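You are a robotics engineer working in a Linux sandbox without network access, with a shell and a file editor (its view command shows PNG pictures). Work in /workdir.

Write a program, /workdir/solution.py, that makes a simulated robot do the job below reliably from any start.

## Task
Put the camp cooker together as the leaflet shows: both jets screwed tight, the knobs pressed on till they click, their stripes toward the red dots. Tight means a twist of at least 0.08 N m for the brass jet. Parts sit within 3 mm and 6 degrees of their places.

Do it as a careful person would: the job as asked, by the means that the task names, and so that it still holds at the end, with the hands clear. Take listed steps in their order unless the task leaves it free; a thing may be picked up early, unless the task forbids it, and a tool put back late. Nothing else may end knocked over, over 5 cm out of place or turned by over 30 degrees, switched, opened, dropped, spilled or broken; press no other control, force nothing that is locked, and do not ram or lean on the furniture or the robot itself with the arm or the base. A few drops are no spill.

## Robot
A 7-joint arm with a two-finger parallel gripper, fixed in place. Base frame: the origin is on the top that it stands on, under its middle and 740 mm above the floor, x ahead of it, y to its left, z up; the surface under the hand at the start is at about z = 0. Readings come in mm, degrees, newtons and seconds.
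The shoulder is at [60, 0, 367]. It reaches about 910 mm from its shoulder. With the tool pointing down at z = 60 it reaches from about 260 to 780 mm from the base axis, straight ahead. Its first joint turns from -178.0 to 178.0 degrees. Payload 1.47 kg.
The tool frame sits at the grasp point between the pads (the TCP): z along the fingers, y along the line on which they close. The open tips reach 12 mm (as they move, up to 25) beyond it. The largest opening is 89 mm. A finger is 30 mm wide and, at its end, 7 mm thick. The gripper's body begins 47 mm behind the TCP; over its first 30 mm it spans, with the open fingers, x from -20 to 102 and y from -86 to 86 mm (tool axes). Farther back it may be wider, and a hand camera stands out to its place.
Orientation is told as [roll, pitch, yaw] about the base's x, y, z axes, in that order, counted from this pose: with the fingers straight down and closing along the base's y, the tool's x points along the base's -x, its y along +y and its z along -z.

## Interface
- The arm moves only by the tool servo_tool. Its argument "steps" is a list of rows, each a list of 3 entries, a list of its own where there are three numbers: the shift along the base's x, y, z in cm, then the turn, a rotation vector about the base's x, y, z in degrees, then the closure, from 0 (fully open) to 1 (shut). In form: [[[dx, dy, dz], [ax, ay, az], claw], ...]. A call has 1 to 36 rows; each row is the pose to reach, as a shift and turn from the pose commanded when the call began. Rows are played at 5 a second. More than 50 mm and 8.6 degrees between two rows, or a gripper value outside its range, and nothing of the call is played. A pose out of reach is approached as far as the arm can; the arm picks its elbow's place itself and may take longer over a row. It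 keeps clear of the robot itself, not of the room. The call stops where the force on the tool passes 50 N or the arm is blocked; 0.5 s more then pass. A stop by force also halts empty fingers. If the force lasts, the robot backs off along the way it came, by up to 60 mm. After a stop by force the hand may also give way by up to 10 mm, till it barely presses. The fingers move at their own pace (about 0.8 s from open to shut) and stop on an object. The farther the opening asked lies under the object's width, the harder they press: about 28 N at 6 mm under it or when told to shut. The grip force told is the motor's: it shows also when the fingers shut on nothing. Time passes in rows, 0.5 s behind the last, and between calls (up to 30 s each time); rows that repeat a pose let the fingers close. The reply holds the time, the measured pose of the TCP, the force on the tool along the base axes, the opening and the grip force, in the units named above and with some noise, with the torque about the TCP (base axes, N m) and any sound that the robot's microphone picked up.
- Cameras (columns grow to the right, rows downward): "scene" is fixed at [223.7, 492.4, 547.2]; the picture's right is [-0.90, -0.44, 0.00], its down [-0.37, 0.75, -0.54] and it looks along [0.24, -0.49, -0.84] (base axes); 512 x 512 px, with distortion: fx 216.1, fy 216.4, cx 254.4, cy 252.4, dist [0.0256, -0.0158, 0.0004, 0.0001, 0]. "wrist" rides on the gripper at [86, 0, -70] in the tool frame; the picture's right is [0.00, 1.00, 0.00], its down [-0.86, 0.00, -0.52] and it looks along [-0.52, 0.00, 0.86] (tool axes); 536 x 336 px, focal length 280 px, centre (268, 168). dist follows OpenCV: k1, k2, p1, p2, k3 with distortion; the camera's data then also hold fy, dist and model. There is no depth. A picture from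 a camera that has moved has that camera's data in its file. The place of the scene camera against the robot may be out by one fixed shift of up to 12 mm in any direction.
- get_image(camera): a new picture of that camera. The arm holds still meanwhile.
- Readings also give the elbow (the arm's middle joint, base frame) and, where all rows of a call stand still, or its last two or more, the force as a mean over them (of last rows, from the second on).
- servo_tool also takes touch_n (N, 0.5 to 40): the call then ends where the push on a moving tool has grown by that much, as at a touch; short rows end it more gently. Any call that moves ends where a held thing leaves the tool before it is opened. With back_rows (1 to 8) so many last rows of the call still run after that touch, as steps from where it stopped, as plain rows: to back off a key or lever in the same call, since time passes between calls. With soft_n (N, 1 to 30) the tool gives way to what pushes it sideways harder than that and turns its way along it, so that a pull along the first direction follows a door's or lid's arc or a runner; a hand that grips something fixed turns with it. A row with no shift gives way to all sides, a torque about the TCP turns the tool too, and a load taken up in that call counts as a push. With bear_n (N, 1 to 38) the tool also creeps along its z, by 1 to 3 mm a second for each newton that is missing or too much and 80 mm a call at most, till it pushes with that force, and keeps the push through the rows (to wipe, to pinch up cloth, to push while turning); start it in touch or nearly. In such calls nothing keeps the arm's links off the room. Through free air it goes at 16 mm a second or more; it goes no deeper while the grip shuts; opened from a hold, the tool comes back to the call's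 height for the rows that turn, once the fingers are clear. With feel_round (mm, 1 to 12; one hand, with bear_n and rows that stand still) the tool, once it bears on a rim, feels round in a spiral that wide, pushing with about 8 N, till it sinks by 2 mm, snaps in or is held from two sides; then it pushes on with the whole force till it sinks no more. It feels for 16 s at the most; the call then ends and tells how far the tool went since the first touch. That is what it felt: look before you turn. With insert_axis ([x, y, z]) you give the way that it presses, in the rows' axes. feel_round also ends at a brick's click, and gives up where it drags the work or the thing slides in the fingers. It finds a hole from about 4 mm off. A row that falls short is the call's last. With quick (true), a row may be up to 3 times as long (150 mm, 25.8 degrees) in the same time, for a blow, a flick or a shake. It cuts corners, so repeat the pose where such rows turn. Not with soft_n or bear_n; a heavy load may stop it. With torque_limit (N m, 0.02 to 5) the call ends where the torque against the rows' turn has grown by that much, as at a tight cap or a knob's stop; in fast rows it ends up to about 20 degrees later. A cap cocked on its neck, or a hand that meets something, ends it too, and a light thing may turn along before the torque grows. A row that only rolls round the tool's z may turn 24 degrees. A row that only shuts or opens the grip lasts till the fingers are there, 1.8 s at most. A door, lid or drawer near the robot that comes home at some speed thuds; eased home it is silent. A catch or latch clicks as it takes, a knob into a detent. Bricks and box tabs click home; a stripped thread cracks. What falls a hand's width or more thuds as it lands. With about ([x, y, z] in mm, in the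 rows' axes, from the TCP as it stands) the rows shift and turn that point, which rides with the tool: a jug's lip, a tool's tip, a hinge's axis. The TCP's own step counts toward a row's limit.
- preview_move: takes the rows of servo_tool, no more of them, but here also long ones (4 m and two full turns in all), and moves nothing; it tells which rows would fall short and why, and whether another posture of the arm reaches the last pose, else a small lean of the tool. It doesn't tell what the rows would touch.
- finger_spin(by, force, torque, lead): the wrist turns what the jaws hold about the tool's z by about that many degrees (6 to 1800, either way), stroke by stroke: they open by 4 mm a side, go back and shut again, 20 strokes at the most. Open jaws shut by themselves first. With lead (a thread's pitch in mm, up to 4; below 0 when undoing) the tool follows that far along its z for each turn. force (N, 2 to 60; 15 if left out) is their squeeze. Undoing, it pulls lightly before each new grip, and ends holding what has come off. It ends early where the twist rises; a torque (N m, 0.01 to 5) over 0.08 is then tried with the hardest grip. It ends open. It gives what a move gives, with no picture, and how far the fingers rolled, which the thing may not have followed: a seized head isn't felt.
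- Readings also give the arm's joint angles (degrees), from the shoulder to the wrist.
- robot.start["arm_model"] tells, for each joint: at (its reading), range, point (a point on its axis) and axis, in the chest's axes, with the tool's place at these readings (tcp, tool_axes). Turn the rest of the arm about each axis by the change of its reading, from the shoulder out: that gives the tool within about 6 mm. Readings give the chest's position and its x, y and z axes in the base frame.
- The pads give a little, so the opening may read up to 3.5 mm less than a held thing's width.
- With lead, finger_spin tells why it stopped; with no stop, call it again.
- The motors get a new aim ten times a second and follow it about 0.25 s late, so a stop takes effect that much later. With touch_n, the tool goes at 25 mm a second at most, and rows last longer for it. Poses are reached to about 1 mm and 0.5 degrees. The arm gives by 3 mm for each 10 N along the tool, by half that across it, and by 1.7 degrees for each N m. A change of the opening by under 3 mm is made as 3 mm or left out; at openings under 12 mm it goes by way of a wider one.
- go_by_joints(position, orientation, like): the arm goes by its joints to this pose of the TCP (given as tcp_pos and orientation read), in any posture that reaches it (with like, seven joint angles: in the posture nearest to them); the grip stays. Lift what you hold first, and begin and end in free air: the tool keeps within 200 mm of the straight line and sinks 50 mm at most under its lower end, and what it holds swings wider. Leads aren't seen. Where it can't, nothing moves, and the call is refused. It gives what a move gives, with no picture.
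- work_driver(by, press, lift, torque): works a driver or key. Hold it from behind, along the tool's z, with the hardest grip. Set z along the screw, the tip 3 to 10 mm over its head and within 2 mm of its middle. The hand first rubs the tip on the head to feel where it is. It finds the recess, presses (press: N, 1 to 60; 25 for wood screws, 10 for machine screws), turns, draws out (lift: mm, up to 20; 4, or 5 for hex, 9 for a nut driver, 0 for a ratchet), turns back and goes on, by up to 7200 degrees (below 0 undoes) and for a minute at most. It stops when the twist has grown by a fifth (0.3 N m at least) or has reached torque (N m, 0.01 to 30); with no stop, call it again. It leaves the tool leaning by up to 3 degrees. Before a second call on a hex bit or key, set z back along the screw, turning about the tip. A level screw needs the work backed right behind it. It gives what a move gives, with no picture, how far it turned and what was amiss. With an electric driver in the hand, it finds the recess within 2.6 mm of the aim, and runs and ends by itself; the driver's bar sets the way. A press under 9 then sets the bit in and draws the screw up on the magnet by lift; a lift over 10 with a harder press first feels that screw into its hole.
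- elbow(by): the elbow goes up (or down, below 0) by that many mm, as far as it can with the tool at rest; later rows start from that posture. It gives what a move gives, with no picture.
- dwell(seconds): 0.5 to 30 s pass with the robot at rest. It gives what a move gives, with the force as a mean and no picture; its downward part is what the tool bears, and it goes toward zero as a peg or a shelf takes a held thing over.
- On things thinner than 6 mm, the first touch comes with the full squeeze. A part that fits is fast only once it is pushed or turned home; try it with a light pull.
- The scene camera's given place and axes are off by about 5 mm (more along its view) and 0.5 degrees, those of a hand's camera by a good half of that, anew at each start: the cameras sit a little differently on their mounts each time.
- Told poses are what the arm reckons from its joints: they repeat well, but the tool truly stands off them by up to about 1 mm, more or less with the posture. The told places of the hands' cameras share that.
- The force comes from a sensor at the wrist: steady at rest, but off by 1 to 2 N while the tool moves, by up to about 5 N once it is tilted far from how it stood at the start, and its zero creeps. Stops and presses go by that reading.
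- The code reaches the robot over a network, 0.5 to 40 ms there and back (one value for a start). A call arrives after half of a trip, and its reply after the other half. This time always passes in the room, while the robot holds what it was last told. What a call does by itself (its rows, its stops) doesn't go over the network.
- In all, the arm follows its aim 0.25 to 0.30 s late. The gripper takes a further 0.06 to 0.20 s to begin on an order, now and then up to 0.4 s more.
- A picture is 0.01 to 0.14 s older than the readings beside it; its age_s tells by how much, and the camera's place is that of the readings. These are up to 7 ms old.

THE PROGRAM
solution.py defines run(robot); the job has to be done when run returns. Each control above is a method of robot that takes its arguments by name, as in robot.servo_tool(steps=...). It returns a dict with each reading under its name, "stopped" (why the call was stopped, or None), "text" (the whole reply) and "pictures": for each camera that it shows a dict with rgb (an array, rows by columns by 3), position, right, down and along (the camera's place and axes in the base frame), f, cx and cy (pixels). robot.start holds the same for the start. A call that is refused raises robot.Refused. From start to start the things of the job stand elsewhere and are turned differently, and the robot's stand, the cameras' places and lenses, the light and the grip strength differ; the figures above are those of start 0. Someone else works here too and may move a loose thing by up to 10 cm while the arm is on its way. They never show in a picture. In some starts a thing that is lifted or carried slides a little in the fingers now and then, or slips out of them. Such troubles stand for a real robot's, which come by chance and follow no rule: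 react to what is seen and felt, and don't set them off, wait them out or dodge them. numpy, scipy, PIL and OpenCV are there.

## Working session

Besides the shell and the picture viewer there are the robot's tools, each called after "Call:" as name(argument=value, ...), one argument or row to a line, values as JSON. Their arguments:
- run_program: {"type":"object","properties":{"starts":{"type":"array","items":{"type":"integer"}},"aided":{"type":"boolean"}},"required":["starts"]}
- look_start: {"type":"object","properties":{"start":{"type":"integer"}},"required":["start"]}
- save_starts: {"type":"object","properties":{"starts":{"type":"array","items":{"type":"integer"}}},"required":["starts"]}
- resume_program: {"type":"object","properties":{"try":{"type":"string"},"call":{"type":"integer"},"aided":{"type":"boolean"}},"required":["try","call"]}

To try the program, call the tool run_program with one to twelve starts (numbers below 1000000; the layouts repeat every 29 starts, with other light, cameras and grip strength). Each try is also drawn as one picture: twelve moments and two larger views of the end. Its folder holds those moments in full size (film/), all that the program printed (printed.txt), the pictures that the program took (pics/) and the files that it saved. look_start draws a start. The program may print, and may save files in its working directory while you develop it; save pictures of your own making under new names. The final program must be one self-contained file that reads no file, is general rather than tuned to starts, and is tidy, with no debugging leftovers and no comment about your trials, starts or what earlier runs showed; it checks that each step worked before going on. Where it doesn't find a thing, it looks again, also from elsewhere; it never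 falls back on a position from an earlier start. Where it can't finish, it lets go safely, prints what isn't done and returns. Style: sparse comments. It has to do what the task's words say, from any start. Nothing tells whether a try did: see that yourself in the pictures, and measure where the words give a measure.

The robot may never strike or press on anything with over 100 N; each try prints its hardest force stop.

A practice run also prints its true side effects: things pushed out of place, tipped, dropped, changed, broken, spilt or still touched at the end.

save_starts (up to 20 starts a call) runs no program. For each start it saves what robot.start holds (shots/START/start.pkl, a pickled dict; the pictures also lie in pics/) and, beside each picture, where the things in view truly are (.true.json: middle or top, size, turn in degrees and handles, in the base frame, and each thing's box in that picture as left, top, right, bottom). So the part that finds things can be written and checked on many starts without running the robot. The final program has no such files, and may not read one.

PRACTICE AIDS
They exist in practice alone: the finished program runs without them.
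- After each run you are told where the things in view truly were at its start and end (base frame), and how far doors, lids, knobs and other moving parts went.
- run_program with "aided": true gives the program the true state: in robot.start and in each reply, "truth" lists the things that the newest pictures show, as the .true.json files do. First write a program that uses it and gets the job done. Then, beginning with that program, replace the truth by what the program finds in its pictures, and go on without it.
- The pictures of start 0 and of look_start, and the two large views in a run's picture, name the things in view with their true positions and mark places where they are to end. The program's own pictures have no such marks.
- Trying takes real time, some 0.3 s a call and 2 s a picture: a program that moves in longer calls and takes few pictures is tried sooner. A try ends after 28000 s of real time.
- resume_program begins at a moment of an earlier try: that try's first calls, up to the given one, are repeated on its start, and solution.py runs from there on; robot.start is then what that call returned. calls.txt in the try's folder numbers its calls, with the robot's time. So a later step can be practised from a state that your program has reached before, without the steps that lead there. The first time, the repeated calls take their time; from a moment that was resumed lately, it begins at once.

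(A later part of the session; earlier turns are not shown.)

```bash
cd /workdir; cat src/e_parts.py src/f_find.py src/f_stray.py
```

```text
def jet_shape(eye):
    return outline(eye, [(7.8, 0.3), (7.8, 10.7), (6.4, 11.9)], 32, 0)


def dish_shape(eye):
    return np.vstack([circle(45.15, 14, 48), circle(42.6, 14, 48), circle(15.7, 2, 32)])


def ring_shape(radius):
    return lambda eye: np.vstack([circle(radius, 34, 48), circle(16.2, 34, 28)])


def cap_shape(radius):
    return lambda eye: outline(eye, [(radius, 7), (radius, 13)], 48, 1)


def knob_shape(eye):
    """The stripe points along x."""
    base = outline(eye, [(14.7, 0.3), (14.7, 10.4)], 32, 1)
    fin = rectangle(0, 0, 14.3, 3.7, 25, [10, 4], 1)
    sight = base[:, :3] - eye
    behind_fin = [np.all(np.abs(eye[:2] + sight[:, :2] * ((z - eye[2]) / sight[:, 2:])) < [15, 4.5], axis=1) for z in range(11, 26, 2)]
    sight = fin[:, :3] - eye
    clear = np.linalg.norm(eye[:2] + sight[:, :2] * ((10.4 - eye[2]) / sight[:, 2:]), axis=1) > 15.5
    far = (sight * fin[:, 3:6]).sum(1) > 0
    return np.vstack([base[~np.any(behind_fin, axis=0)], fin[clear & far], rectangle(7.5, 0, 6.05, 2.05, 25, [7, 2], -1)])


def support_shape(eye):
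    rows = []
    for (x, y), (x2, y2) in zip(CORNERS, CORNERS[1:] + CORNERS[:1]):
        rows += [bar(eye, (x / 10, y / 10, 61.5), (x, y, 61.5), 2.35, 10, 7), rod(eye, (x, y, 28), (x2, y2, 28), 1.8, 7)]
        if np.hypot(x - eye[0], y - eye[1]) > 0.25 * eye[2]:
            rows.append(rod(eye, (x, y, -3), (x, y, 50), 2.75, 7))
    return np.vstack(rows)


def bead_ends(eye):
    return np.vstack([stroke((end, y - 0.7, z), (end, y + 0.7, z), (np.sign(end), 0, 0), 6, 0)
                      for end in (-70, 70) for z in [82 + (-2.4 if (eye[0] - end) * end > 0 else 2.4)] for y in (-1.8, 1.8)])


def shield_shape(eye):
    """The bead along the top and, from the side, the upright edges."""
    rows = [rod(eye, (-70, 0, 82), (70, 0, 82), 3, 24, 0), bead_ends(eye)]
    if abs(eye[1]) > 15:
        rows += [stroke((end, 0, 25), (end, 0, 78), (np.sign(end), 0, 0), 14, 0) for end in (-70, 70)]
    return np.vstack(rows)


def spokes(inside, outside, count=12):
    return [(inside * unit(a), outside * unit(a)) for a in np.arange(count) * 360 / count]


def flanks(a, b, width, count):
    side = np.cross(np.subtract(b, a), UP)
    side *= width / np.linalg.norm(side)
    return [(p, p + s * side) for p in np.linspace(a, b, count) for s in (-1, 1)]


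# A sketch finds a thing from above: at a height, a tint is stronger at the first point of each pair.
Sketch = namedtuple('Sketch', 'tint contrast height pairs yaws')
# A hold: the fingertips' place on the part (lowest corner's height), the tool's heading there, the part's
# width there, and how far the fingers shift along the part when the tool leans.
Hold = namedtuple('Hold', 'x y tips heading width shift')
LEANS = sorted(range(-30, 31, 3), key=abs)


class Kind:
    """symmetry is the least turn that leaves the part the same; entry is how far it goes down into its seat;
    sag is how far it can slide down in the fingers and still be held."""

    def __init__(self, name, shape, half, height, symmetry, entry, holds, sketch):
        self.name, self.shape, self.half, self.height = name, shape, half, height
        self.symmetry, self.entry, self.holds, self.sketch = symmetry, entry, holds, sketch
        self.spare_holds, self.slack, self.sag, self.leans = [], 18.0, 0.0, LEANS
        if len(half) == 1:
            self.blocks, rim = [(0, 0, 0, 0, 0, half[0], height)], circle(half[0], 0, 16)
        else:
            self.blocks, rim = [(0, 0, 0, *half, 0, height)], rectangle(0, 0, *half, 0, [12, 8], 0)
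        self.points = np.vstack([rim[:, :3], rim[::2, :3] / 2, rim[:, :3] + height * UP])


def ring(name, radius):
    return Kind(name, ring_shape(radius + 0.05), (radius,), 34, 0, 12.5, [Hold(0, 0, 19, 0, 2 * radius, 0)],
                Sketch('pale', 0.1, 34, spokes(radius - 3, radius + 4) + spokes(19, 12, 8), [0]))


def cap(name, radius):
    return Kind(name, cap_shape(radius - 0.1), (radius,), 15, 0, 7, [Hold(0, 0, 3.5, 0, 2 * radius, 6)],
                Sketch('dark', 0.5, 11, spokes(radius - 3, radius + 4), [0]))


JET = Kind('brass jet', jet_shape, (8,), 13, 0, 8, [Hold(0, 0, 2.5, 0, 16, 8)], Sketch('yellow', 0.4, 7, spokes(3, 14, 8), [0]))
JET.leans = [0]
DISH = Kind('drip dish', dish_shape, (45,), 14, 0, 14, [Hold(0, y, 4.5, 0, 5, 0) for y in (42.5, -42.5)],
            Sketch('pale', 0.1, 4, spokes(21, 10) + spokes(36, 54), [0]))
RINGS = ring('large burner ring', 27), ring('small burner ring', 22)
CAPS = cap('large burner cap', 29), cap('small burner cap', 24)
SUPPORT = Kind('pan support', support_shape, (45, 45), 62, 90, 8, [Hold(0, 0, 48, 0, 37, 0)],
               Sketch('dark', 0.4, 58, [pair for x, y in CORNERS for pair in flanks((x / 3, y / 3, 0), (x * 0.8, y * 0.8, 0), 9, 3)],
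                      range(0, 90, 5)))
SUPPORT.blocks = [(0, 0, 45, 58, 0, 3, 62), (0, 0, -45, 58, 0, 3, 62), (0, 0, 0, 41, 41, 3, 31)]
KNOB = Kind('gas knob', knob_shape, (15,), 25, 360, 9, [Hold(0, 0, 11.3, heading, 10, 8) for heading in (0, 180)],
            Sketch('dark', 0.5, 9, spokes(10, 22), [0]))
KNOB.spare_holds = [Hold(0, 0, 2.5, heading, 29.4, 8) for heading in range(0, 360, 30)]
SHIELD = Kind('wind shield', shield_shape, (70, 3), 85, 180, 18, [Hold(0, 0, 34, 0, 2, 0)],
              Sketch('green', 0.1, 88, flanks((-64, 0, 0), (64, 0, 0), 8, 8) + spokes(66, 78, 2) * 2, range(0, 180, 3)))
SHIELD.spare_holds, SHIELD.slack, SHIELD.sag, SHIELD.leans = [Hold(0, 0, 60, 0, 6, 0)], 13.0, 38.0, LEANS[:11]
LEAFLET = Sketch('pale', 0.08, 2, [(p + [0, 6, 0], p - [0, 6, 0]) for p in np.linspace((-200, 0, 0), (200, 0, 0), 14)]
                 + [(np.array([s * 200, 8, 0]), np.array([s * 222, 8, 0])) for s in (-1, 1)] * 2, np.arange(-130, -49, 1.5))


# ---------------------------------------------------------------- finding things

def tints(logs):
    red, green, blue = np.moveaxis(logs.astype(np.float32), -1, 0)
    yellow = (red + green) / 2 - blue
    return {'dark': -green, 'yellow': yellow, 'pale': -yellow,
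            'green': (np.exp(green) - np.exp(red)) / np.exp(np.nanpercentile(green, 70))}


class TopView:
    """Pictures laid together on level planes, as if seen from straight above."""
    CELL, RIM = 2.0, 115

    def __init__(self, views, low, high):
        self.views, self.planes = views, {}
        self.points = np.stack(np.meshgrid(*(np.arange(a, b, self.CELL) for a, b in zip(low, high)), indexing='ij'), -1)

    def tints(self, z):
        if z not in self.planes:
            points, total, weights = np.insert(self.points, 2, z, axis=-1), 0.0, 1e-12
            for view in self.views:
                pixels, rays = view.project(points), points - view.camera.p
                weight = view.sample(view.free, pixels) * 1e5 * rays[..., 2] ** 8 / (rays ** 2).sum(-1) ** 5
                total, weights = total + np.log(view.sample(view.rgb, pixels) + 8) * weight[..., None], weights + weight
            self.planes[z] = tints(np.where(weights[..., None] > 1e-6, total / weights[..., None], np.nan))
        return self.planes[z]

    def peaks(self, sketch, count, allowed=None):
        """The places that are most like the sketch, as (score, frame)."""
        tint = np.pad(self.tints(sketch.height)[sketch.tint] / sketch.contrast, self.RIM, constant_values=np.nan)
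        rows, columns = self.points.shape[:2]
        best, yaws = np.full((rows, columns), -1, np.float32), np.zeros((rows, columns))
        for yaw in sketch.yaws:
            score = np.zeros_like(best)
            for (i, j, _), (k, m, _) in np.round(np.array(sketch.pairs) @ turn('z', yaw).T / self.CELL).astype(int) + self.RIM:
                score += cv2.patchNaNs(np.clip(tint[i:i + rows, j:j + columns] - tint[k:k + rows, m:m + columns], -1, 1), 0)
            score = cv2.GaussianBlur(score / len(sketch.pairs), (0, 0), 0.7)
            yaws[score > best] = yaw
            best = np.maximum(best, score)
        if allowed is not None:
            best[~allowed] = -1
        found = []
        while len(found) < count and best.max() > 0.3:
            i, j = np.unravel_index(best.argmax(), best.shape)
            found.append((float(best[i, j]), upright(*self.points[i, j], 0, yaws[i, j])))
            best[max(i - 12, 0):i + 13, max(j - 12, 0):j + 13] = -1
        return found


def best_views(views, point, count=3):
    rays = np.array([point - view.camera.p for view in views])
    merit = [view.sees(point[None])[0] * ray[2] ** 4 / (ray @ ray) ** 3 for view, ray in zip(views, rays)]
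    return [views[i] for i in np.argsort(merit)[::-1][:count] if merit[i] > 0.3 * max(merit)]


def measure(kind, frame, views, reaches=(4, 3, 2, 1.5)):
    """Fits a part that stands about at the frame; a knob is tried in all directions."""
    spread = (5, 5, 0, 0, 0, 8 if kind.symmetry else 0)
    turns = range(0, 360, 20) if kind is KNOB else [0]
    fits = [fit(kind.shape, frame * upright(0, 0, 0, yaw), views, spread, reaches) for yaw in turns]
    return max(fits, key=lambda f: f[1] + (stripe_light(f[0], views) if kind is KNOB else 0))


def stripe_light(frame, views):
    """About 1 where the knob's white stripe shows, and 0 where it doesn't."""
    points = frame.place([[(x, 0, 25) for x in (4, 7.5, 11)], [(x, 0, 25) for x in (-4, -7.5, -11)]])
    lit, plain = np.mean([np.log(view.sample(view.rgb, view.project(points)).min(-1) + 20) for view in views], axis=0)
    return float(np.clip(lit - plain.mean(), 0, 1.2).mean())


def bead_offset(place, view):
    """How far a shield's bead stands to the side of its place, or None where no bead shows."""
    asides = np.arange(-14, 14.1, 0.5)
    points = place.place([[(x, y, 82) for x in range(-64, 65, 4)] for y in asides])
    green = view.sample(tints(np.log(view.rgb + 8))['green'], view.project(points))
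    merit = np.clip(np.minimum(green[7:-11], green[11:-7]) - np.maximum(green[:-18], green[18:]), -0.05, 0.1).mean(1)
    return asides[9 + merit.argmax()] if merit.max() > 0.035 else None


Part = namedtuple('Part', 'kind frame')


def find_parts(top, wanted, allowed):
    """Up to the wanted number of each kind, from the surest down."""
    candidates = []
    for kind in {kind.name: kind for kind in wanted}.values():
        for score, frame in top.peaks(kind.sketch, wanted.count(kind) + 4, allowed):
            views = best_views(top.views, frame.p + kind.height * UP)
            if not views:
                continue
            frame, share = measure(kind, raised(frame, RACK_FLOOR * (kind is SHIELD)), views)
            if score > 0.45 and share > 0.4:
                candidates.append((score * share, Part(kind, frame)))
    parts, wanted = [], list(wanted)
    for _, part in sorted(candidates, key=lambda c: -c[0]):
        apart = all(np.linalg.norm((part.frame.p - p.frame.p)[:2]) > max(min(part.kind.half), min(p.kind.half), 20) for p in parts)
        if apart and part.kind in wanted:
            wanted.remove(part.kind)
            parts.append(part)
    return parts


# ---------------------------------------------------------------- finding a part that fell

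def no_marks(eye):
    return np.zeros((0, 10))


def underside(radius, polarity):
    return lambda eye: circle(radius, 0, 16, polarity) if eye[2] < -0.3 * np.linalg.norm(eye) else no_marks(eye)


def ring_marks(eye):
    return circle(16.2, 34 * (eye[2] > 0), 24) if abs(eye[2]) > 0.3 * np.linalg.norm(eye) else no_marks(eye)


def knob_marks(eye):
    return rectangle(7.5, 0, 6.05, 2.05, 25, [7, 2], -1) if eye[2] > 0.3 * np.linalg.norm(eye) else underside(3.3, 1)(eye)


class Body:
    """A part in any position: its convex pieces, the marks within its outline, and the tilts and spins that it may lie at."""

    def __init__(self, kind, pieces, marks, tilts, spins=(0,), outline=None):
        self.corners, self.marks, self.outline = np.vstack(pieces), marks, outline or solid(pieces)
        self.middle, self.size = kind.height / 2 * UP, np.ptp(self.corners, axis=0).max()
        self.kind, self.tilts, self.spins = kind, tilts, spins

    def shape(self, eye):
        return np.vstack([self.outline(eye), self.marks(eye)])

    def lowest(self, frame):
        return frame.place(self.corners)[:, 2].min()

    def lies(self, tilt, step):
        """Frames at the tilt, with the part's middle over the origin and its lowest corner level with it."""
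        yaws, spins = (np.arange(0, 360, step), self.spins) if tilt % 180 else (np.arange(0, self.kind.symmetry or 1, step), [0])
        turns = [turn('ZYZ', [yaw, tilt, spin]) for yaw in yaws for spin in spins]
        return [Frame(-R @ self.middle * [1, 1, 0] - (self.corners @ R[2]).min() * UP, R) for R in turns]


BODIES = {body.kind: body for body in (
    Body(JET, [drum((7.8, 0), (7.8, 10.7), (6.4, 11.9), (3, 13))], underside(3.3, 1), (0, 45, 90, 180)),
    Body(DISH, [drum((40, 0), (45.1, 14))], lambda eye: dish_shape(eye)[48:], (0, 15, 30)),
    *(Body(kind, [drum((19.5, 0), (19.5, 19)), drum((kind.half[0], 19), (kind.half[0], 34))], ring_marks, (0, 25, 80, 180))
      for kind in RINGS),
    *(Body(kind, [drum((15.3, 0), (15.3, 7)), drum((kind.half[0], 7), (kind.half[0], 13), (12, 15))], underside(15.3, 0),
           (0, 25, 160, 180)) for kind in CAPS),
    Body(SUPPORT, [box(44, 44, 0, 62)], no_marks, (0,), outline=support_shape),
    Body(KNOB, [drum((14.7, 0), (14.7, 10.4)), box(14.3, 3.7, 10.4, 25)], knob_marks, (0, 45, 90, 125, 180), (0, 90)),
    Body(SHIELD, [np.vstack([box(70, 1, 0, 85), box(70, 3, 81, 83)])], lambda eye: rod(eye, (-70, 0, 82), (70, 0, 82), 3, 16, 0),
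         (2, 20, 45, 68, 88), (90,)))}


def contrast(kind, frame, views, shifts, reach):
    """How well the part's outline parts its tint from the ground, for each shift of the frame."""
    total, count = np.zeros(len(shifts)), np.zeros(len(shifts))
    for view, layers in views:
        near = np.flatnonzero(view.sees(frame.p + shifts))
        if len(near):
            camera = view.camera.p - shifts[near].mean(0)
            rows = moved(BODIES[kind].outline(frame.local(camera)), frame)
            inner, outer = (view.sample(layers, view.project(shifts[near, None] + rows[:, :3] + d * rows[:, 3:6]))
                            for d in (-min(reach, 1 if kind is SUPPORT else 9), reach))
            seen, step = inner[..., 0] * outer[..., 0], inner - outer
            merit = np.clip(step[..., 1] / kind.sketch.contrast, -1, 1)
            if kind.sketch.tint == 'pale':
                merit = np.maximum(merit, np.minimum(np.abs(step[..., 2]) / 0.2, 1) * inner[..., 3] * 0.7)
            total[near] += (merit * seen).mean(1)
            count[near] += seen.mean(1)
    return total / np.maximum(count, 1.5)


def layered(kind, view):
    tint = tints(np.log(view.rgb + 8))
    grey = (np.abs(tint['yellow'] - np.percentile(tint['yellow'], 15)) < 0.12) & (tint['dark'] < -4.2)
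    return view, np.dstack([view.free, tint[kind.sketch.tint], tint['dark'], grey]).astype(np.float32)


def grid(reach, step, heights):
    span = np.arange(-(reach // step), reach // step + 1) * step
    return np.array([(x, y, z) for x in span for y in span for z in heights], float)


def likely_places(kind, views, places, count):
    """The places, well apart, at which the part is most likely to rest."""
    body, layers, found = BODIES[kind], [layered(kind, view) for view in views], []
    lies = [lie for tilt in body.tilts for lie in body.lies(tilt, 1400 / body.size + 2)]
    merit = np.max([contrast(kind, lie, layers, places, body.size / 14 + 2) for lie in lies], axis=0)
    for _ in range(count):
        found.append(places[merit.argmax()])
        merit[np.linalg.norm(places - found[-1], axis=1) < body.size / 2 + 8] = -1
    return found


def ground(case, points):
    return DECK * np.all(np.abs(case.local(points)[..., :2]) < [172, 105], axis=-1)


def lie_of(kind, views, place, floor):
    """How a part that rests near the place lies, as (merit, frame)."""
    body, layers, results = BODIES[kind], [layered(kind, view) for view in views], []
    step = 1.2 + body.size / 50
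    shifts = place + grid(4 * step, step, np.arange(max(floor - place[2], -20), 25 if place[2] else 9, 4))
    for tilt in body.tilts:
        lies = body.lies(tilt, min(1000 / body.size, 24))
        merit = np.array([contrast(kind, lie, layers, shifts, step + 0.5) for lie in lies])
        starts = []
        for i in np.argsort(-merit.max(1)):
            if len(starts) < 4 and all(np.abs(lies[i].R - other.R).max() > 0.7 for other in starts):
                starts.append(lies[i]._replace(p=lies[i].p + shifts[merit[i].argmax()]))
        for frame in starts:
            spread = (3, 3, 3, 10, 10, 15 * bool(kind.symmetry))
            frame, share = fit(body.shape, frame, views, spread, (5, 4, 3, 2, 2, 1.5), frame._replace(p=frame.place(body.middle)))
            marks = sum((np.abs(m[1]) < 0.9).sum() - 0.4 * m[3] for m in (match(v, body.marks, frame, 1.5) for v in views))
            sunk = max(floor - body.lowest(frame) - 2, 0)
            tint = contrast(kind, frame, layers, np.zeros((1, 3)), 2)[0]
            results.append((share + tint + np.clip(marks / 150, -0.2, 0.2) - sunk / 12, frame))
    return max(results, key=lambda result: result[0])


def stray_places(kind, point, reach, case, known):
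    """Where a part may have come to rest: on the table, the cooker or a tall part, but not where its like is known to be."""
    places = point * [1, 1, 0] + grid(reach, 3 + BODIES[kind].size / 16, [0])
    places[:, 2] = ground(case, places)
    places = places[((places[:, 0] > 137) | (np.abs(places[:, 1] - 42) > 170)) & (polar(places.T)[0] < 720) & (places[:, 0] > -100)]
    perches = []
    for other in known:
        apart = np.linalg.norm((places - other.frame.p)[:, :2], axis=1)
        if other.kind in (SUPPORT, SHIELD) and BODIES[kind].size > 40:
            perches += [[x, y, other.frame.p[2] + other.kind.height] for x, y, _ in places[apart < 60]]
        if any({kind, other.kind} <= alike for alike in ({kind}, {*RINGS}, {*CAPS, KNOB})):
            places = places[apart > max(min(other.kind.half), 12)]
    return np.vstack([places, *perches])


def find_stray(kind, views, point, reach, case, known, seat):
    """The likeliest frame, within reach of the point, of a part that is none of the known ones, as (merit, frame)."""
    middle, places = BODIES[kind].middle, likely_places(kind, views, stray_places(kind, point, reach, case, known), 3)
    if np.linalg.norm((seat.p - point)[:2]) < 100:
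        places.append(seat.p)
    found = [lie_of(kind, views, place, ground(case, place)) for place in places]
    found = [(merit, frame) for merit, frame in found
             if all(np.linalg.norm(frame.place(middle) - other.frame.place(middle)) > 13 for other in known if other.kind is kind)]
    return max(found, key=lambda f: f[0] - np.linalg.norm((f[1].p - point)[:2]) / 400 * (reach < 300), default=(0, None))
```

```bash
cd /workdir; cat src/g_room.py src/g_stray.py
```

```text
# ---------------------------------------------------------------- keeping clear
# A block stands on the table and is a row of: x, y, yaw, half length, half width, corner radius, top.

STAND_BLOCKS = [(-30, 41.5, 0, 167, 171.5, 0, 100), (60, 0, 0, 0, 0, 65, 420)]
CASE_BLOCKS = ([(6, 0, 0, 178, 105, 0, DECK)] + [(x, y, yaw, 74, 6, 0, SLOT_TOP) for x, y, yaw in SLOTS]
               + [(x, y, 0, 0, 0, radius, top) for x in SIDES
                  for y, radius, top in ((BURNER_Y, 14.5, 69), (BURNER_Y, 2.5, 77), (SPINDLE_Y, 3, 67))]
               + [(x + dx, BURNER_Y + dy, 0, 0, 0, 7, 63) for x in SIDES for dx, dy in CORNERS])
LEAFLET_BLOCKS = [(0, (193 + y) / 2, 0, 212, (193 - y) / 2, 0, min(268, 2 * y + 30)) for y in range(0, 135, 15)]
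RACK_BLOCKS = [(0, 0, 0, 58, 22, 0, 21)]
DETOUR = 6.0


def blocks_at(rows, frame):
    rows = np.array(rows, float)
    rows[:, [0, 1, 6]] = upright(*frame.p, frame.yaw).place(rows[:, [0, 1, 6]])
    rows[:, 2] += frame.yaw
    return rows


def distances(blocks, points):
    """How far each point is beside each block near by, and how far above its top."""
    middle = points[:, :2].mean(0)
    span = np.linalg.norm(points[:, :2] - middle, axis=1).max() + 40
    near = np.linalg.norm(blocks[:, :2] - middle, axis=1) < span + np.hypot(blocks[:, 3], blocks[:, 4]) + blocks[:, 5]
    x, y, yaw, length, width, radius, top = blocks[near & (blocks[:, 6] + 70 > points[:, 2].min())].T
    dx, dy, cos, sin = points[:, :1] - x, points[:, 1:2] - y, np.cos(np.radians(yaw)), np.sin(np.radians(yaw))
    u, v = np.abs(dx * cos + dy * sin) - length, np.abs(dy * cos - dx * sin) - width
    return np.hypot(np.maximum(u, 0), np.maximum(v, 0)) + np.minimum(np.maximum(u, v), 0) - radius, points[:, 2:] - top


def gap(blocks, points):
    """The least distance of the points from the blocks; heights are better known, so they count threefold."""
    beside, above = distances(blocks, points)
    return np.maximum(beside, 3 * above).min(initial=40)


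def hand_points(opening):
    """The hand's undersides, from the fingertips up to the wrist, in the tool's frame."""
    inner, tip = opening / 2, finger_reach(opening)
    faces = ((-15, 15, inner, inner + 7, tip, 5), (-15, 15, inner + 7, inner + 15, tip - 17, 8),
             (-15, 15, inner + 15, inner + 26, tip - 45, 10), (-22, 22, 0, inner + 42, -44, 15),
             (22, 103, 0, 13, -63, 7), (-40, 40, 0, 75, -75, 20), (-55, 55, 0, 75, -130, 28), (-70, 70, 0, 70, -200, 35))
    return np.array([(x, side * y, z) for x0, x1, y0, y1, z, step in faces for side in (-1, 1)
                     for x in np.linspace(x0, x1, int((x1 - x0) / step) + 2) for y in np.linspace(y0, y1, int((y1 - y0) / step) + 2)])


def grasp_pose(hold, frame, spin, lean):
    """The tool's pose for a hold on a part at the frame, with the hold turned by spin about the part's axis."""
    heading = frame.yaw + spin + hold.heading
    R, tip = axes(heading, lean), finger_reach(hold.width)
    p = (frame * upright(0, 0, 0, spin)).place([hold.x, hold.y, 0]) - R @ [hold.shift * np.clip(lean / 15, -1, 1), 0, tip - 6]
    p[2] = frame.p[2] + hold.tips - (R @ [15 * np.sign(lean), 0, tip])[2]
    return Pose(p, heading, lean)


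def side_look(shield):
    """A pose from which both ends of a shield and one of its faces show."""
    bearing = polar(shield.p)[1]
    heading = bearing + wrap(shield.yaw + 90 - bearing, 180)
    return Pose(shield.p + 160 * UP - 45 * unit(heading), heading, 0.0)


def best_spin(kind, hold, frame, lean, blocks, lift):
    """The cheapest way round to take or leave a part at the frame, as (cost, spin)."""
    hand, best = hand_points(hold.width + kind.slack), (np.inf, 0)
    for spin in range(0, 360, kind.symmetry or 10):
        pose = grasp_pose(hold, frame, spin, lean)
        tight = max(strain(pose), strain(raised(pose, lift)))
        cost = (twist(pose) / 90) ** 2 + tight
        if abs(twist(pose)) < 155 and tight < 25 and cost < best[0]:
            room = gap(blocks, tool_at(pose).place(hand))
            if room > 1:
                best = min(best, (cost + max(0, 12 - room) ** 2 / 5, spin))
    return best


Plan = namedtuple('Plan', 'cost part seat hold lean take leave')


def plan_move(part, seat, blocks, holds, leans):
    """The cheapest hold, lean and turns that bring the part to the seat."""
    best = Plan(np.inf, part, seat, None, 0, 0, 0)
    for lean in leans:
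        for hold in holds:
            cost = abs(lean) / 3 + (lean / 12) ** 2
            if cost < best.cost:
                taking, take = best_spin(part.kind, hold, part.frame, lean, blocks, 10)
                leaving, leave = best_spin(part.kind, hold, seat, lean, blocks, part.kind.entry + 5)
                if cost + taking + leaving < best.cost:
                    best = Plan(cost + taking + leaving, part, seat, hold, lean, take, leave)
    return best


def plan_seating(part, seat, blocks):
    return plan_move(part, seat, blocks, part.kind.holds, part.kind.leans)


def free_spots(table, blocks):
    """Spots among the known places on the table, the roomiest and handiest first, as (cost, spot)."""
    hull = cv2.convexHull(np.array(table, np.float32)[:, :2].copy())
    spots = [from_polar(radius, bearing, 0) for radius in range(300, 640, 30) for bearing in range(-88, 89, 4)]
    patch = np.vstack([circle(radius, 0, 16)[:, :3] for radius in (0, 25, 50)])
    return sorted(((40 - gap(blocks, patch + spot) + abs(polar(spot)[0] - 380) / 20, spot) for spot in spots
                   if cv2.pointPolygonTest(hull, spot[:2].tolist(), False) > 0), key=lambda s: s[0])


def plan_detour(part, seat, blocks, table):
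    """Sets the part down on a free spot, turned so that it can be seated from there."""
    best = Plan(np.inf, part, seat, None, 0, 0, 0)
    for _, spot in free_spots(table, blocks)[:3]:
        for yaw in (90, -90):
            rest = upright(*spot, polar(spot)[1] + yaw)
            if gap(blocks, rest.place(part.kind.points)) > 15:
                plan = plan_move(part, rest, blocks, part.kind.holds + part.kind.spare_holds, LEANS)
                cost = plan.cost + plan_seating(Part(part.kind, rest), seat, blocks).cost + DETOUR
                if cost < best.cost:
                    best = plan._replace(cost=cost)
    return best


def rise(pose, z):
    """Poses that go up to the height z, or as straight up as the arm can."""
    top = raised(pose, max(z - pose.p[2], 0))
    return [eased(q) for q in straight(pose, top, 20) + [top]]


# A gait: the length of a row, the clearance over things and over the table, and how widely and keenly things are avoided.
Gait = namedtuple('Gait', 'step over floor berth care')
EMPTY, LADEN = Gait(45, 35, 75, 90, 0.1), Gait(22, 12, 38, 12, 1.0)


def clear_height(pose, points, blocks, gait):
    """The least height at which the points are clear of the table and of all blocks near by."""
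    for limit in (-np.inf, 0):
        placed = tool_at(eased(pose)).place(points)
        beside, above = distances(blocks, placed)
        need = gait.over - above[beside < 0.6 * gait.step]
        pose = raised(pose, need.max(initial=max(gait.floor - placed[:, 2].min(), limit)))
    return pose.p[2]


def track(a, b, blocks, margin, care):
    """A smooth curve over the table from a to b; the more care, the farther it goes round things."""
    xs, ys = np.arange(40, 760, 10), np.arange(-720, 720, 10)
    cells = np.array([(x, y, 0) for x in xs for y in ys], float)
    beside, above = distances(blocks, cells)
    height, radius = (-above * (beside < margin)).max(1), polar(cells.T)[0]
    toll = 1 + care * (2 * (height > 0) + np.minimum(height, 150) / 25) + np.maximum(270 - radius, 0) / 10 + np.maximum(radius - 500, 0) / 30
    toll[np.abs(cells[:, 1]) > 690] = 1e6
    steps = [(i, j) for i in range(-2, 3) for j in range(-2, 3) if np.gcd(i, j) == 1]
    graph = diags([toll * np.hypot(i, j) for i, j in steps], [i * len(ys) + j for i, j in steps], (len(cells), len(cells)))
    first, last = (np.linalg.norm(cells[:, :2] - p[:2], axis=1).argmin() for p in (a, b))
    _, onward = dijkstra(graph, indices=last, return_predecessors=True)
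    curve = [a[:2]]
    while first != last:
        first = onward[first]
        curve.append(cells[first, :2])
    return np.vstack([a[:2], gaussian_filter1d(np.array(curve[:-1] + [b[:2]]), 1.5, axis=0, mode='nearest')[1:-1], b[:2]])


def route(start, goal, centre, points, blocks, gait):
    """Poses that take the hand's points from start to goal, following the height of what lies under the centre's track."""
    a, b = (tool_at(q).place(centre) for q in (start, goal))
    curve = track(a, b, blocks, gait.berth, gait.care)
    along = np.cumsum([0, *np.linalg.norm(np.diff(curve, axis=0), axis=1) + 1e-6])
    first, last = (np.array([twist(q) + polar(q.p)[1] - polar(p)[1], q.lean, q.roll]) for q, p in ((start, a), (goal, b)))
    times = np.linspace(0, 1, int(max(1.2 * along[-1] / gait.step, np.linalg.norm(last - first) / 7)) + 2)
    poses = []
    for t in times:
        p = np.array([*(np.interp(t * along[-1], along, c) for c in curve.T), gait.floor])
        angles = first + t * (last - first) + [polar(p)[1], 0, 0]
        poses.append(Pose(p - axes(*angles) @ centre, *angles))
    heights = np.array([clear_height(q, points, blocks, gait) for q in poses])
    heights[[0, -1]] = np.maximum(heights[[0, -1]], [start.p[2], goal.p[2]])
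    apart = np.abs(np.subtract.outer(*[np.arange(len(times))] * 2))
    heights = (heights - 0.9 * gait.step * np.maximum(apart - 1, 0)).max(1)
    way = [eased(raised(q, z - q.p[2])) for q, z in zip(poses, heights)]
    return rise(start, heights[0]) + way[1:] + rise(goal, heights[-1])[::-1] + [goal, goal]


# ---------------------------------------------------------------- setting a fallen part right

# A regrip: the pose that takes a part, its width there, and the lean and twist at which to leave it.
Regrip = namedtuple('Regrip', 'cost pose width lean twist')
# The cooker's right wall, and the place along it for leaning a shield.
WALL, WALL_Y = 172.0, -40.0


def awkwardness(pose, opening, blocks):
    """Infinite where the arm can't take the pose or the hand has no room."""
    if strain(pose) > 20 or abs(twist(pose)) > 150:
        return np.inf
    wrist = wrist_point(pose) + grid(50, 50, [-55])
    room = min(gap(blocks, tool_at(pose).place(hand_points(opening))), gap(blocks, wrist))
    return strain(pose) + (twist(pose) / 90) ** 2 + max(0, 10 - room) ** 2 / 5 if room > 0.5 else np.inf


def lowest(pose, points):
    return tool_at(pose).place(points)[:, 2].min()


def plan_regrip(part, blocks):
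    """Takes the part across its waist, so that a change of lean stands it up; failing that, by its ends, to move it clear."""
    (kind, frame), best = part, Regrip(np.inf, None, 0, 0, 0)
    body, hold, axis = BODIES[kind], (kind.spare_holds + kind.holds)[0], frame.R[:, 2]
    corners, floor = frame.place(body.corners), max(body.lowest(frame), 0) + 1.5
    for heading in frame.yaw + np.arange(0, 360, 90 if kind is SUPPORT else 5):
        across, ahead = axes(heading, 0)[:, 1], unit(heading)
        askew, tilt = np.degrees(np.arcsin(abs(axis @ across))), np.degrees(np.arctan2(axis @ ahead, axis[2]))
        by_ends = abs(axis @ ahead) < 0.1 and askew > 45 and body.size < 60
        if askew > 15 and not by_ends:
            continue
        waist = frame.place(body.middle if by_ends else (hold.tips + 6.5) * UP) + hold.y * across
        width = np.ptp(corners @ across) if by_ends else hold.width
        tips = [(x, 0, finger_reach(width)) for x in (-15, 15)]
        turned = wrap(heading - np.degrees(np.arctan2(axis[1], axis[0]))) if 20 < frame.tilt < 160 else 180 * (tilt < 0)
        for lean in range(-30, 36, 5):
            leave = lean if by_ends else np.clip(lean - tilt, -62 if kind in CAPS else -50, 35)
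            left = abs(tilt - lean + leave)
            for x in range(-10, 11, 5):
                pose = Pose(waist - axes(heading, lean) @ [x, 0, finger_reach(width) - 6.5], heading, lean)
                lift = max(floor - lowest(pose, tips), 0)
                pose = raised(pose, lift)
                held, leaving = tool_at(pose).local(corners), pose._replace(lean=leave)
                fall = max(lowest(leaving, held) - lowest(leaving, tips), 0)
                cost = (40 if by_ends else (askew / 4) ** 2 + left / 4 + 8 * (left > 40)) + lift ** 2 + fall / 2 + (x / 8) ** 2
                cost += (lean / 30) ** 2 + (leave / 40) ** 2 + 6 * (leave > 25)
                if lift < 3.5 and cost < best.cost:
                    cost += awkwardness(pose, width + 14, blocks)
                    if cost < best.cost:
                        best = Regrip(cost, pose, width, leave, np.clip(turned, -110, 110) * (left > 20 or by_ends))
    return best


def plan_rest(start, lean, turned, points, blocks, table):
    """A pose, at the lean and about the twist, in which the points of hand and load meet the table on a free spot."""
    best = np.inf, None
    for cost, spot in free_spots(table, blocks):
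        for change in (0, 20, -20, 40, -40) if lean >= -30 else [-turned]:
            pose = Pose(spot, polar(spot)[1] + turned + change, lean)
            pose = raised(pose, -lowest(pose, points))
            total = cost / 2 + np.linalg.norm(spot - start) / 40 + abs(change) / 10
            if total < best[0] and gap(blocks, tool_at(pose).place(points)) > 12:
                best = min(best, (total + awkwardness(pose, 60, blocks), pose), key=lambda b: b[0])
    return best[1]


def plan_edge_grip(frame, blocks):
    """The pose that spans a flat shield from edge to edge, as (cost, pose, side); side is 1 where the bead is on its left."""
    options = []
    for side in (1, -1):
        heading = np.degrees(np.arctan2(frame.R[1, 2], frame.R[0, 2])) - 90 * side
        for along in (0, 20, -20, 40, -40):
            p = frame.place([along, 0, 42.5])
            pose = Pose(np.array([*p[:2], (p[2] - 2) * (p[2] > 6) + finger_reach(89)]), heading, 0.0)
            options.append((awkwardness(raised(pose, 2), 97, blocks) + abs(along) / 5 + 25 * (side < 0), pose, side))
    return min(options, key=lambda option: option[0])


def wall_pose(case):
    """The pose that leans a shield, held by its edges, against the cooker's right wall."""
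    pose = Pose(case.place([WALL + 38, WALL_Y, 9.5]), case.yaw + 90, 0.0, 56.0)
    return pose._replace(p=tool_at(pose).place([0, -42.5, -12.5]))


def plan_drag(part, blocks):
    """The pose that presses on a part, and the level shift that brings the part into the open."""
    kind, frame = part
    shadow, corners = frame.place(kind.points) * [1, 1, 0], frame.place(BODIES[kind].corners)
    way = max((60 * unit(a) for a in range(0, 360, 15)),
              key=lambda way: gap(blocks, shadow + way) + 2 * gap(blocks, shadow + way / 3) - abs(polar(shadow.mean(0) + way)[0] - 400) / 15)
    if kind is SHIELD and frame.tilt > 35:
        spots = frame.place([(x, 0, z) for x in (0, -35, 35) for z in (20, 42, 65)])
    else:
        spots = [np.array([*frame.place((84 if kind is SHIELD else kind.height / 2) * UP)[:2], corners[:, 2].max()])]
    poses = [Pose(spot - finger_reach(0) * axes(heading, lean)[:, 2], heading, lean) for spot in spots
             for heading in frame.yaw + np.arange(0, 360, 90 if kind is SHIELD else 30) for lean in (0, 12, -12, 24, -24)]
    cost, pose = min(((awkwardness(raised(pose, 5), 0, blocks) + awkwardness(shifted(pose, 5 * UP + way), 0, blocks)
                       + pose.p[2] / 3 + abs(pose.lean) / 2, pose) for pose in poses), key=lambda option: option[0])
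    if cost == np.inf:
        raise Trouble(f'there is no room to reach the {kind.name}')
    return pose, way
```

```bash
cd /workdir; sed -n 1,330p src/h_job.py
```

```text
# ---------------------------------------------------------------- the job

STEPS = ([(kind, upright(x, y, z, yaw)) for kinds, y, z, yaw in (
    ((JET, JET), BURNER_Y, 69, 0), ((DISH, DISH), BURNER_Y, DECK, 0), (RINGS, BURNER_Y, 57.3, 0), (CAPS, BURNER_Y, 84.7, 0),
    ((SUPPORT, SUPPORT), BURNER_Y, DECK, 0), ((KNOB, KNOB), SPINDLE_Y, 57.5, 90)) for kind, x in zip(kinds, SIDES)]
    + [(SHIELD, upright(x, y, DECK, yaw)) for x, y, yaw in SLOTS])
OFFSETS = np.array([(x, y, 0) for x in np.arange(-4, 4.1, 0.4) for y in np.arange(-5.2, 5.3, 0.4)])
# A load: its kind, its frame in the tool's, its width, and the pose in which it was taken.
Load = namedtuple('Load', 'kind held width source')


class Job:
    def __init__(self, robot):
        self.robot, self.arm = robot, Arm(robot)
        self.mount, self.case, self.leaflet = np.zeros(9), None, None
        self.loose, self.table, self.rack = [], [], []
        self.todo, self.done = list(STEPS), []
        self.load, self.astray, self.lost, self.fresh = None, None, True, False

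    def look(self):
        view = View(self.robot.get_image(camera='wrist')['pictures']['wrist'], self.arm.tool, self.arm.width)
        view.correct(self.mount)
        return view

    def blocks(self, without=None):
        rows = [np.array(STAND_BLOCKS, float)] + [blocks_at(RACK_BLOCKS, frame) for frame in self.rack]
        rows += [blocks_at(part.kind.blocks, part.frame) for part in self.loose if part is not without]
        if self.case:
            rows += [blocks_at(CASE_BLOCKS, self.case)] + [blocks_at(kind.blocks, self.case * seat) for kind, seat in self.done]
        if self.leaflet:
            rows.append(blocks_at(LEAFLET_BLOCKS, self.leaflet))
        return np.vstack(rows)

    def missing(self):
        """The kinds of the parts whose places aren't known."""
        kinds = [kind for kind, _ in self.todo]
        known = [part.kind for part in (*self.loose, self.load) if part]
        return [kind for kind in kinds if kinds.count(kind) > known.count(kind)]

    def travel(self, goal):
        """A load goes slowly, low and over bare table, so that it comes to no harm if it slips."""
        arm, load, blocks = self.arm, self.load, self.blocks()
        centre, points, gait = np.zeros(3), hand_points(max(arm.width, 89 * (1 - arm.claw))), EMPTY
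        if load:
            centre, points = load.held.place(BODIES[load.kind].middle), np.vstack([points, load.held.place(load.kind.points)])
            gait = LADEN._replace(over=LADEN.over + load.kind.sag, berth=LADEN.berth + max(load.kind.half))
        elif self.astray is not None:
            blocks = np.vstack([blocks, (*self.astray[:2], 0, 0, 0, 110, ground(self.case, self.astray) + 85)])
        gait = gait._replace(floor=max([gait.floor] + [kind.height + 30 for kind in self.missing()]))
        arm.glide(route(arm.pose, eased(goal), centre, points, blocks, gait), gait.step)

    # ------------------------------------------------------------ looking round

    def look_round(self):
        """Pictures of the whole table from above: an outer arc and an inner one."""
        arm, views = self.arm, []
        side = 1 if polar(arm.tool.p)[1] < 0 else -1
        arm.follow(rise(arm.pose, 370))
        for radius, z, lean, bearings in ((470, 370, -28, np.linspace(-76, 76, 5)), (390, 330, -5, np.linspace(70, -70, 5))):
            for bearing in side * bearings:
                arm.hop(Pose(from_polar(radius, bearing, z), bearing, lean))
                views.append(self.look())
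        return views

    def look_at(self, point):
        """Close pictures of a point from several sides."""
        bearing, views = polar(point)[1], []
        for heading, lean, height in ((100, -10, 170), (0, -20, 190), (0, 10, 130), (-100, -10, 170)):
            R = axes(bearing + heading, lean)
            camera, sight = R @ [86, 0, -70], R @ [-0.39, 0, 0.93]
            pose = Pose(point + sight * (height + camera[2]) / sight[2] - camera, bearing + heading, lean)
            self.travel(raised(pose, max(clear_height(pose, hand_points(89), self.blocks(), EMPTY) - pose.p[2], 0)))
            views.append(self.look())
        return views

    def look_at_case(self, case):
        """The pictures also tell how the camera sits on its mount."""
        views = self.look_at(case.p + DECK * UP)
        found = [(view, frame) for view in views for frame, merit in [find_case([view], [case])] if merit > 0.25]
        if len(found) < 3:
            raise Trouble('the cooker does not show clearly')
        views, frames = zip(*found)
        self.case, self.mount = calibrate(case_shape, frames, views)
        return list(views)

    def survey(self):
        """Finds the cooker, the leaflet and the parts that are still to be fitted."""
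        self.arm.jaws(89)
        views = self.look_round()
        case, merit = find_case(views, [self.case] if self.case else [])
        if merit < 0.2:
            raise Trouble('the cooker was not found')
        settled = self.mount.any() and close_to(case, self.case, 5, 1.5)
        self.case = self.case if settled else case
        self.leaflet = self.find_leaflet(TopView(views, (250, -500), (850, 500)))
        if not settled:
            views += self.look_at_case(case)
            for view in views:
                view.correct(self.mount)
        top = TopView(views, (-150, -750), (850, 750))
        self.loose = find_parts(top, [kind for kind, _ in self.todo], self.open_table(top))
        self.table += [part.frame.p for part in self.loose] + [self.case.p]
        if self.leaflet:
            self.table += list(self.leaflet.place([(-200, 60, 0), (200, 60, 0)]))
        self.rack += [part.frame for part in self.loose if part.kind is SHIELD]
        self.lost, self.fresh = False, True
        if len(self.loose) == len(self.todo):
            self.astray = None

    def find_leaflet(self, top):
        x = top.points[..., 0]
        peaks = top.peaks(LEAFLET, 1, (x > 400) & (x < 680) & self.open_table(top, leaflet=False))
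        return peaks[0][1] if peaks else self.leaflet

    def open_table(self, top, leaflet=True):
        points = np.insert(top.points, 2, 0, axis=-1)
        taken = np.all(np.abs(self.case.local(points)[..., :2]) < [186, 110], axis=-1)
        taken |= (points[..., 0] < 130) & (np.abs(points[..., 1] - 42) < 167)
        if leaflet and self.leaflet:
            x, y, _ = np.moveaxis(self.leaflet.local(points), -1, 0)
            taken |= (np.abs(x) < 212) & (y > 0)
        return ~taken

    def find_again(self, part, view):
        """Where the part is now; it may have been moved a little way."""
        kind = part.kind
        fits = [fit(kind.shape, part.frame * upright(0, aside), [view], (5, 5, 0, 0, 0, 6 * bool(kind.symmetry)), reaches)
                for aside in (0, -2, 2) for reaches in ((10, 7, 5, 3, 2, 1.5), (4, 3, 2, 1.5))]
        frame, share = max(fits, key=lambda found: found[1])
        if share > 0.6 and (kind is not KNOB or stripe_light(frame, [view]) > 0.4):
            return frame
        if kind is SHIELD:
            if share > 0.3 and (self.fresh or share > 0.4 and close_to(part.frame, frame, 3.5, 1.5)):
                return frame
            raise Lost('the shields are not where they were')
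        top = TopView([view], part.frame.p[:2] - 190, part.frame.p[:2] + 190)
        others = [other.frame.p for other in self.loose if other is not part]
        found = [new.frame for new in find_parts(top, [kind] * 4, self.open_table(top))
                 if all(np.linalg.norm((new.frame.p - p)[:2]) > 15 for p in others)]
        if not found:
            raise Lost(f'the {kind.name} is not where it was')
        return min(found, key=lambda frame: np.linalg.norm(frame.p - part.frame.p))

    def spot(self, views, point, reach):
        (kind, seat), known = self.todo[0], self.loose + [Part(kind, self.case * seat) for kind, seat in self.done]
        return find_stray(kind, views, point, reach, self.case, known, self.case * seat)

    def seek(self, kind, point):
        """Looks closely round a point, and again where the part seems to lie; returns (merit, frame, views)."""
        for reach in (210, 40):
            views = self.look_at(point * [1, 1, 0] + (ground(self.case, point) + 10) * UP)
            merit, frame = self.spot(views, point, reach)
            point, before = frame.place(BODIES[kind].middle) if frame else point, point
            if np.linalg.norm((point - before)[:2]) < 45:
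                break
        return merit, frame, views

    def search(self, kind):
        """Finds a part that has fallen or gone missing, however it lies; one that stands ready is noted as loose."""
        self.arm.jaws(89)
        merit, frame, views = (0, None, []) if self.astray is None else self.seek(kind, self.astray)
        if merit < 1.25:
            _, guess = self.spot(self.look_round(), np.array([300.0, 0, 0]), 700)
            if guess:
                merit, frame, views = max((merit, frame, views), self.seek(kind, guess.p), key=lambda found: found[0])
        if merit < 0.8:
            raise Trouble(f'no {kind.name} was found')
        racked = kind is SHIELD and any(np.linalg.norm(frame.p - slot.p) < 45 for slot in self.rack)
        self.astray, rest = frame.place(BODIES[kind].middle), RACK_FLOOR * racked
        if frame.tilt < 9 and abs(frame.p[2] - rest) < 3.5:
            self.loose.append(Part(kind, measure(kind, upright(*frame.p[:2], rest, frame.yaw), views)[0]))
            self.astray = None
        return frame

    # ------------------------------------------------------------ taking a part

    def choose(self, kind, seat):
        parts = [part for part in self.loose if part.kind is kind]
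        plans = [plan_seating(part, seat, self.blocks(part)) for part in parts]
        if kind is SHIELD and all(plan.hold is None for plan in plans):
            plans = [plan_move(part, seat, self.blocks(part), kind.spare_holds, kind.leans) for part in parts]
        elif kind is not SHIELD and min(plan.cost for plan in plans) > 2 * DETOUR:
            plans += [plan_detour(part, seat, self.blocks(part), self.table) for part in parts]
        return min(plans, key=lambda plan: plan.cost)

    def approach(self, kind, seat):
        """Stands over a part of the kind, and returns a plan that fits where the part is seen now."""
        for _ in range(4):
            plan = self.choose(kind, seat)
            if plan.hold is None:
                return plan
            self.arm.claw = 1 - (plan.hold.width + kind.slack) / 89
            pose = grasp_pose(plan.hold, plan.part.frame, plan.take, plan.lean)
            self.travel(side_look(plan.part.frame) if kind is SHIELD else raised(pose, 65))
            part = Part(kind, self.find_again(plan.part, self.look()))
            self.loose = [part if other is plan.part else other for other in self.loose]
            if close_to(plan.part.frame, part.frame, 8, 10):
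                return plan._replace(part=part)
        raise Trouble(f'the {kind.name} is seen in a different place each time')

    def take(self, plan):
        kind, pose = plan.part.kind, grasp_pose(plan.hold, plan.part.frame, plan.take, plan.lean)
        if kind is SHIELD:
            self.travel(raised(pose, 70))
        self.arm.line(raised(pose, kind.height - plan.hold.tips + 8))
        self.grip(plan)

    def shut(self, kind, frame, width, tolerance=2.5):
        """Shuts the fingers on a part at the frame."""
        arm = self.arm
        arm.jaws(80 * (width > 80))
        arm.play([arm.pose])
        if abs(arm.width - width) > tolerance:
            raise Trouble(f'the {kind.name} was not gripped')
        self.load = Load(kind, arm.tool.inverse() * frame, arm.width, arm.pose)

    def grip(self, plan):
        """Goes down over the part, grips it, sees how it sits in the fingers and lifts it."""
        arm, (kind, before) = self.arm, plan.part
        pose = grasp_pose(plan.hold, before, plan.take, plan.lean)
        self.loose, self.astray, self.fresh = [part for part in self.loose if part is not plan.part], before.p, False
        if arm.touch(pose, 3):
            raise Lost(f'something is in the way of the {kind.name}')
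        self.shut(kind, before, plan.hold.width)
        view = self.look()
        after, share = fit(kind.shape, before, [view], (1, 1, 0, 0, 0, 2 * bool(kind.symmetry)), (6, 4, 3, 2, 1.5))
        first, second, meant = view.tool.local(before.p), view.tool.local(after.p), tool_at(pose).inverse() * before
        x, _, z = first if share < 0.6 else second if abs(second[0] - first[0]) > 1.5 else (first + second) / 2
        self.load = self.load._replace(held=arm.tool.inverse() * view.tool * Frame(np.array([x, meant.p[1], z]), meant.R))
        away = max(0, 8 - gap(np.array(STAND_BLOCKS, float), before.place(kind.points)))
        arm.line(raised(shifted(pose, away * unit(polar(pose.p)[1])), 26 if kind is SHIELD else 5), 8)

    def let_go(self):
        """Opens a little and draws back upward; returns the frame at which the part was left."""
        arm, load = self.arm, self.load
        frame, self.load = arm.tool * load.held, None
        self.astray = frame.place(BODIES[load.kind].middle)
        arm.jaws(load.width + load.kind.slack)
        top = frame.place(load.kind.points)[:, 2].max()
        arm.play(straight(arm.pose, raised(arm.pose, max(top + 6 - lowest(arm.pose, hand_points(arm.width)), 0)), 10))
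        return frame

    def set_down(self, pose):
        self.travel(raised(pose, 40))
        self.arm.touch(raised(pose, -4), 3)
        return self.let_go()

    # ------------------------------------------------------------ fitting a part

    def pose_at(self, seat, heading, lean):
        """The tool's pose, near the given heading and lean, that stands the held part at the seat."""
        kind, held = self.load.kind, self.load.held
        R = axes(heading, lean) @ held.R
        lean -= np.degrees(np.arcsin(R[:, 2] @ unit(heading)))
        if kind.symmetry:
            heading -= wrap(Frame(seat.p, R).yaw - seat.yaw, kind.symmetry)
        return Pose(seat.p - axes(heading, lean) @ held.p, heading, lean)

    def holding(self):
        return self.load is not None and self.arm.width > max(self.load.width - 2.5, 0.8)

    def check_load(self, view):
        """The part may have slid down or swung aside in the fingers; a shield that is caught by its bead spreads them."""
        load, tool = self.load, self.arm.tool
        if not self.holding():
            raise Trouble(f'the {load.kind.name} slipped out of the fingers')
        pads = upright(*tool.place([0, 0, 15]), self.arm.pose.heading)
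        by_bead = load.kind is SHIELD and self.arm.width > load.width + 1.5
        fits = [fit(load.kind.shape, raised(tool * load.held, -slide), [view], (0, 1, 4, 0, 0, 0), (8, 6, 4, 3, 2, 1.5), pads)
                for slide in (range(12, 42, 4) if by_bead else [0])]
        frame, share = max(fits, key=lambda found: found[1])
        if by_bead and share < 0.45:
            raise Trouble('the wind shield hangs askew')
        _, aside, slide = (frame.p - tool.place(load.held.p)) @ pads.R
        change = pads.R @ [0, aside * (share > 0.5), slide * (slide < -1)]
        self.load = load._replace(held=shifted(load.held, change @ tool.R))

    def check_case(self, view):
        start = upright(*self.case.p[:2], 0, self.case.yaw)
        case, share = fit(case_shape, start, [view], (3, 3, 0.5, 0.05, 0.05, 0.5), (8, 5, 3, 2, 1.5))
        if share < 0.28:
            found, merit = find_case([view])
            case = found if merit > 0.15 else start
        self.case = case

    def sink(self, aim):
        """Goes down till the held part rests, giving way to a sloping mouth; returns the tool's height over the aim."""
        arm, calm = self.arm, self.arm.force
        for _ in range(5):
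            if not arm.touch(raised(aim, -6), 1.0, 3.0):
                raise Trouble(f'the {self.load.kind.name} meets nothing at its seat')
            height, push = arm.tool.p[2] - aim.p[2], (arm.force - calm) * [1, 1, 0]
            if not 2 < height < self.load.kind.entry - 1.2 or np.linalg.norm(push) < 0.7:
                break
            aim = aim._replace(p=arm.tool.p - height * UP + 0.8 * push / np.linalg.norm(push))
            arm.follow([raised(aim, height)] * 2)
        return height

    def lower(self, pose):
        """Lowers the held part into its seat; where it catches, tries the likeliest offset not yet tried."""
        arm, kind = self.arm, self.load.kind
        R = turn('z', pose.heading)
        likely = np.exp(-0.5 * ((OFFSETS / [1.5, 2.5 if kind is SHIELD else 1.2, 1]) ** 2).sum(1))
        height = kind.entry + 7
        for _ in range(16):
            aim = shifted(pose, R @ OFFSETS[likely.argmax()])
            arm.line(raised(aim, height))
            caught = self.sink(aim)
            if caught < min(kind.entry / 2, 5 + kind.sag):
                return
            reached = (arm.tool.p - pose.p) @ R
            likely *= 1 - 0.9 * np.exp(-0.5 * (((OFFSETS - reached) / [0.8, 1.5 if kind is SHIELD else 0.8, np.inf]) ** 2).sum(1))
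            height = max(caught, kind.entry) + 3
            arm.follow([raised(arm.pose, height - caught)])
        raise Trouble(f'the {kind.name} does not go into its seat')

    def thread(self, pose):
        """Feels the held part onto its stud or spindle."""
        arm, kind = self.arm, self.load.kind
        for offset in ((0, 0), (3, 0), (-3, 0), (0, 3), (0, -3)):
            arm.line(shifted(pose, turn('z', pose.heading) @ [*offset, kind.entry + 4]), 8)
            found = arm.feel()
            if not self.holding():
                raise Trouble(f'the {kind.name} slipped out of the fingers')
            aside, height = np.linalg.norm((arm.tool.p - pose.p)[:2]), arm.tool.p[2] - pose.p[2]
            if found and aside < 5.5 and -4 < height < 5.5 or arm.touch(raised(arm.pose, kind.entry + 4 - height), 1.5, 8):
                return
        raise Trouble(f'the {kind.name} does not go onto its seat')
```

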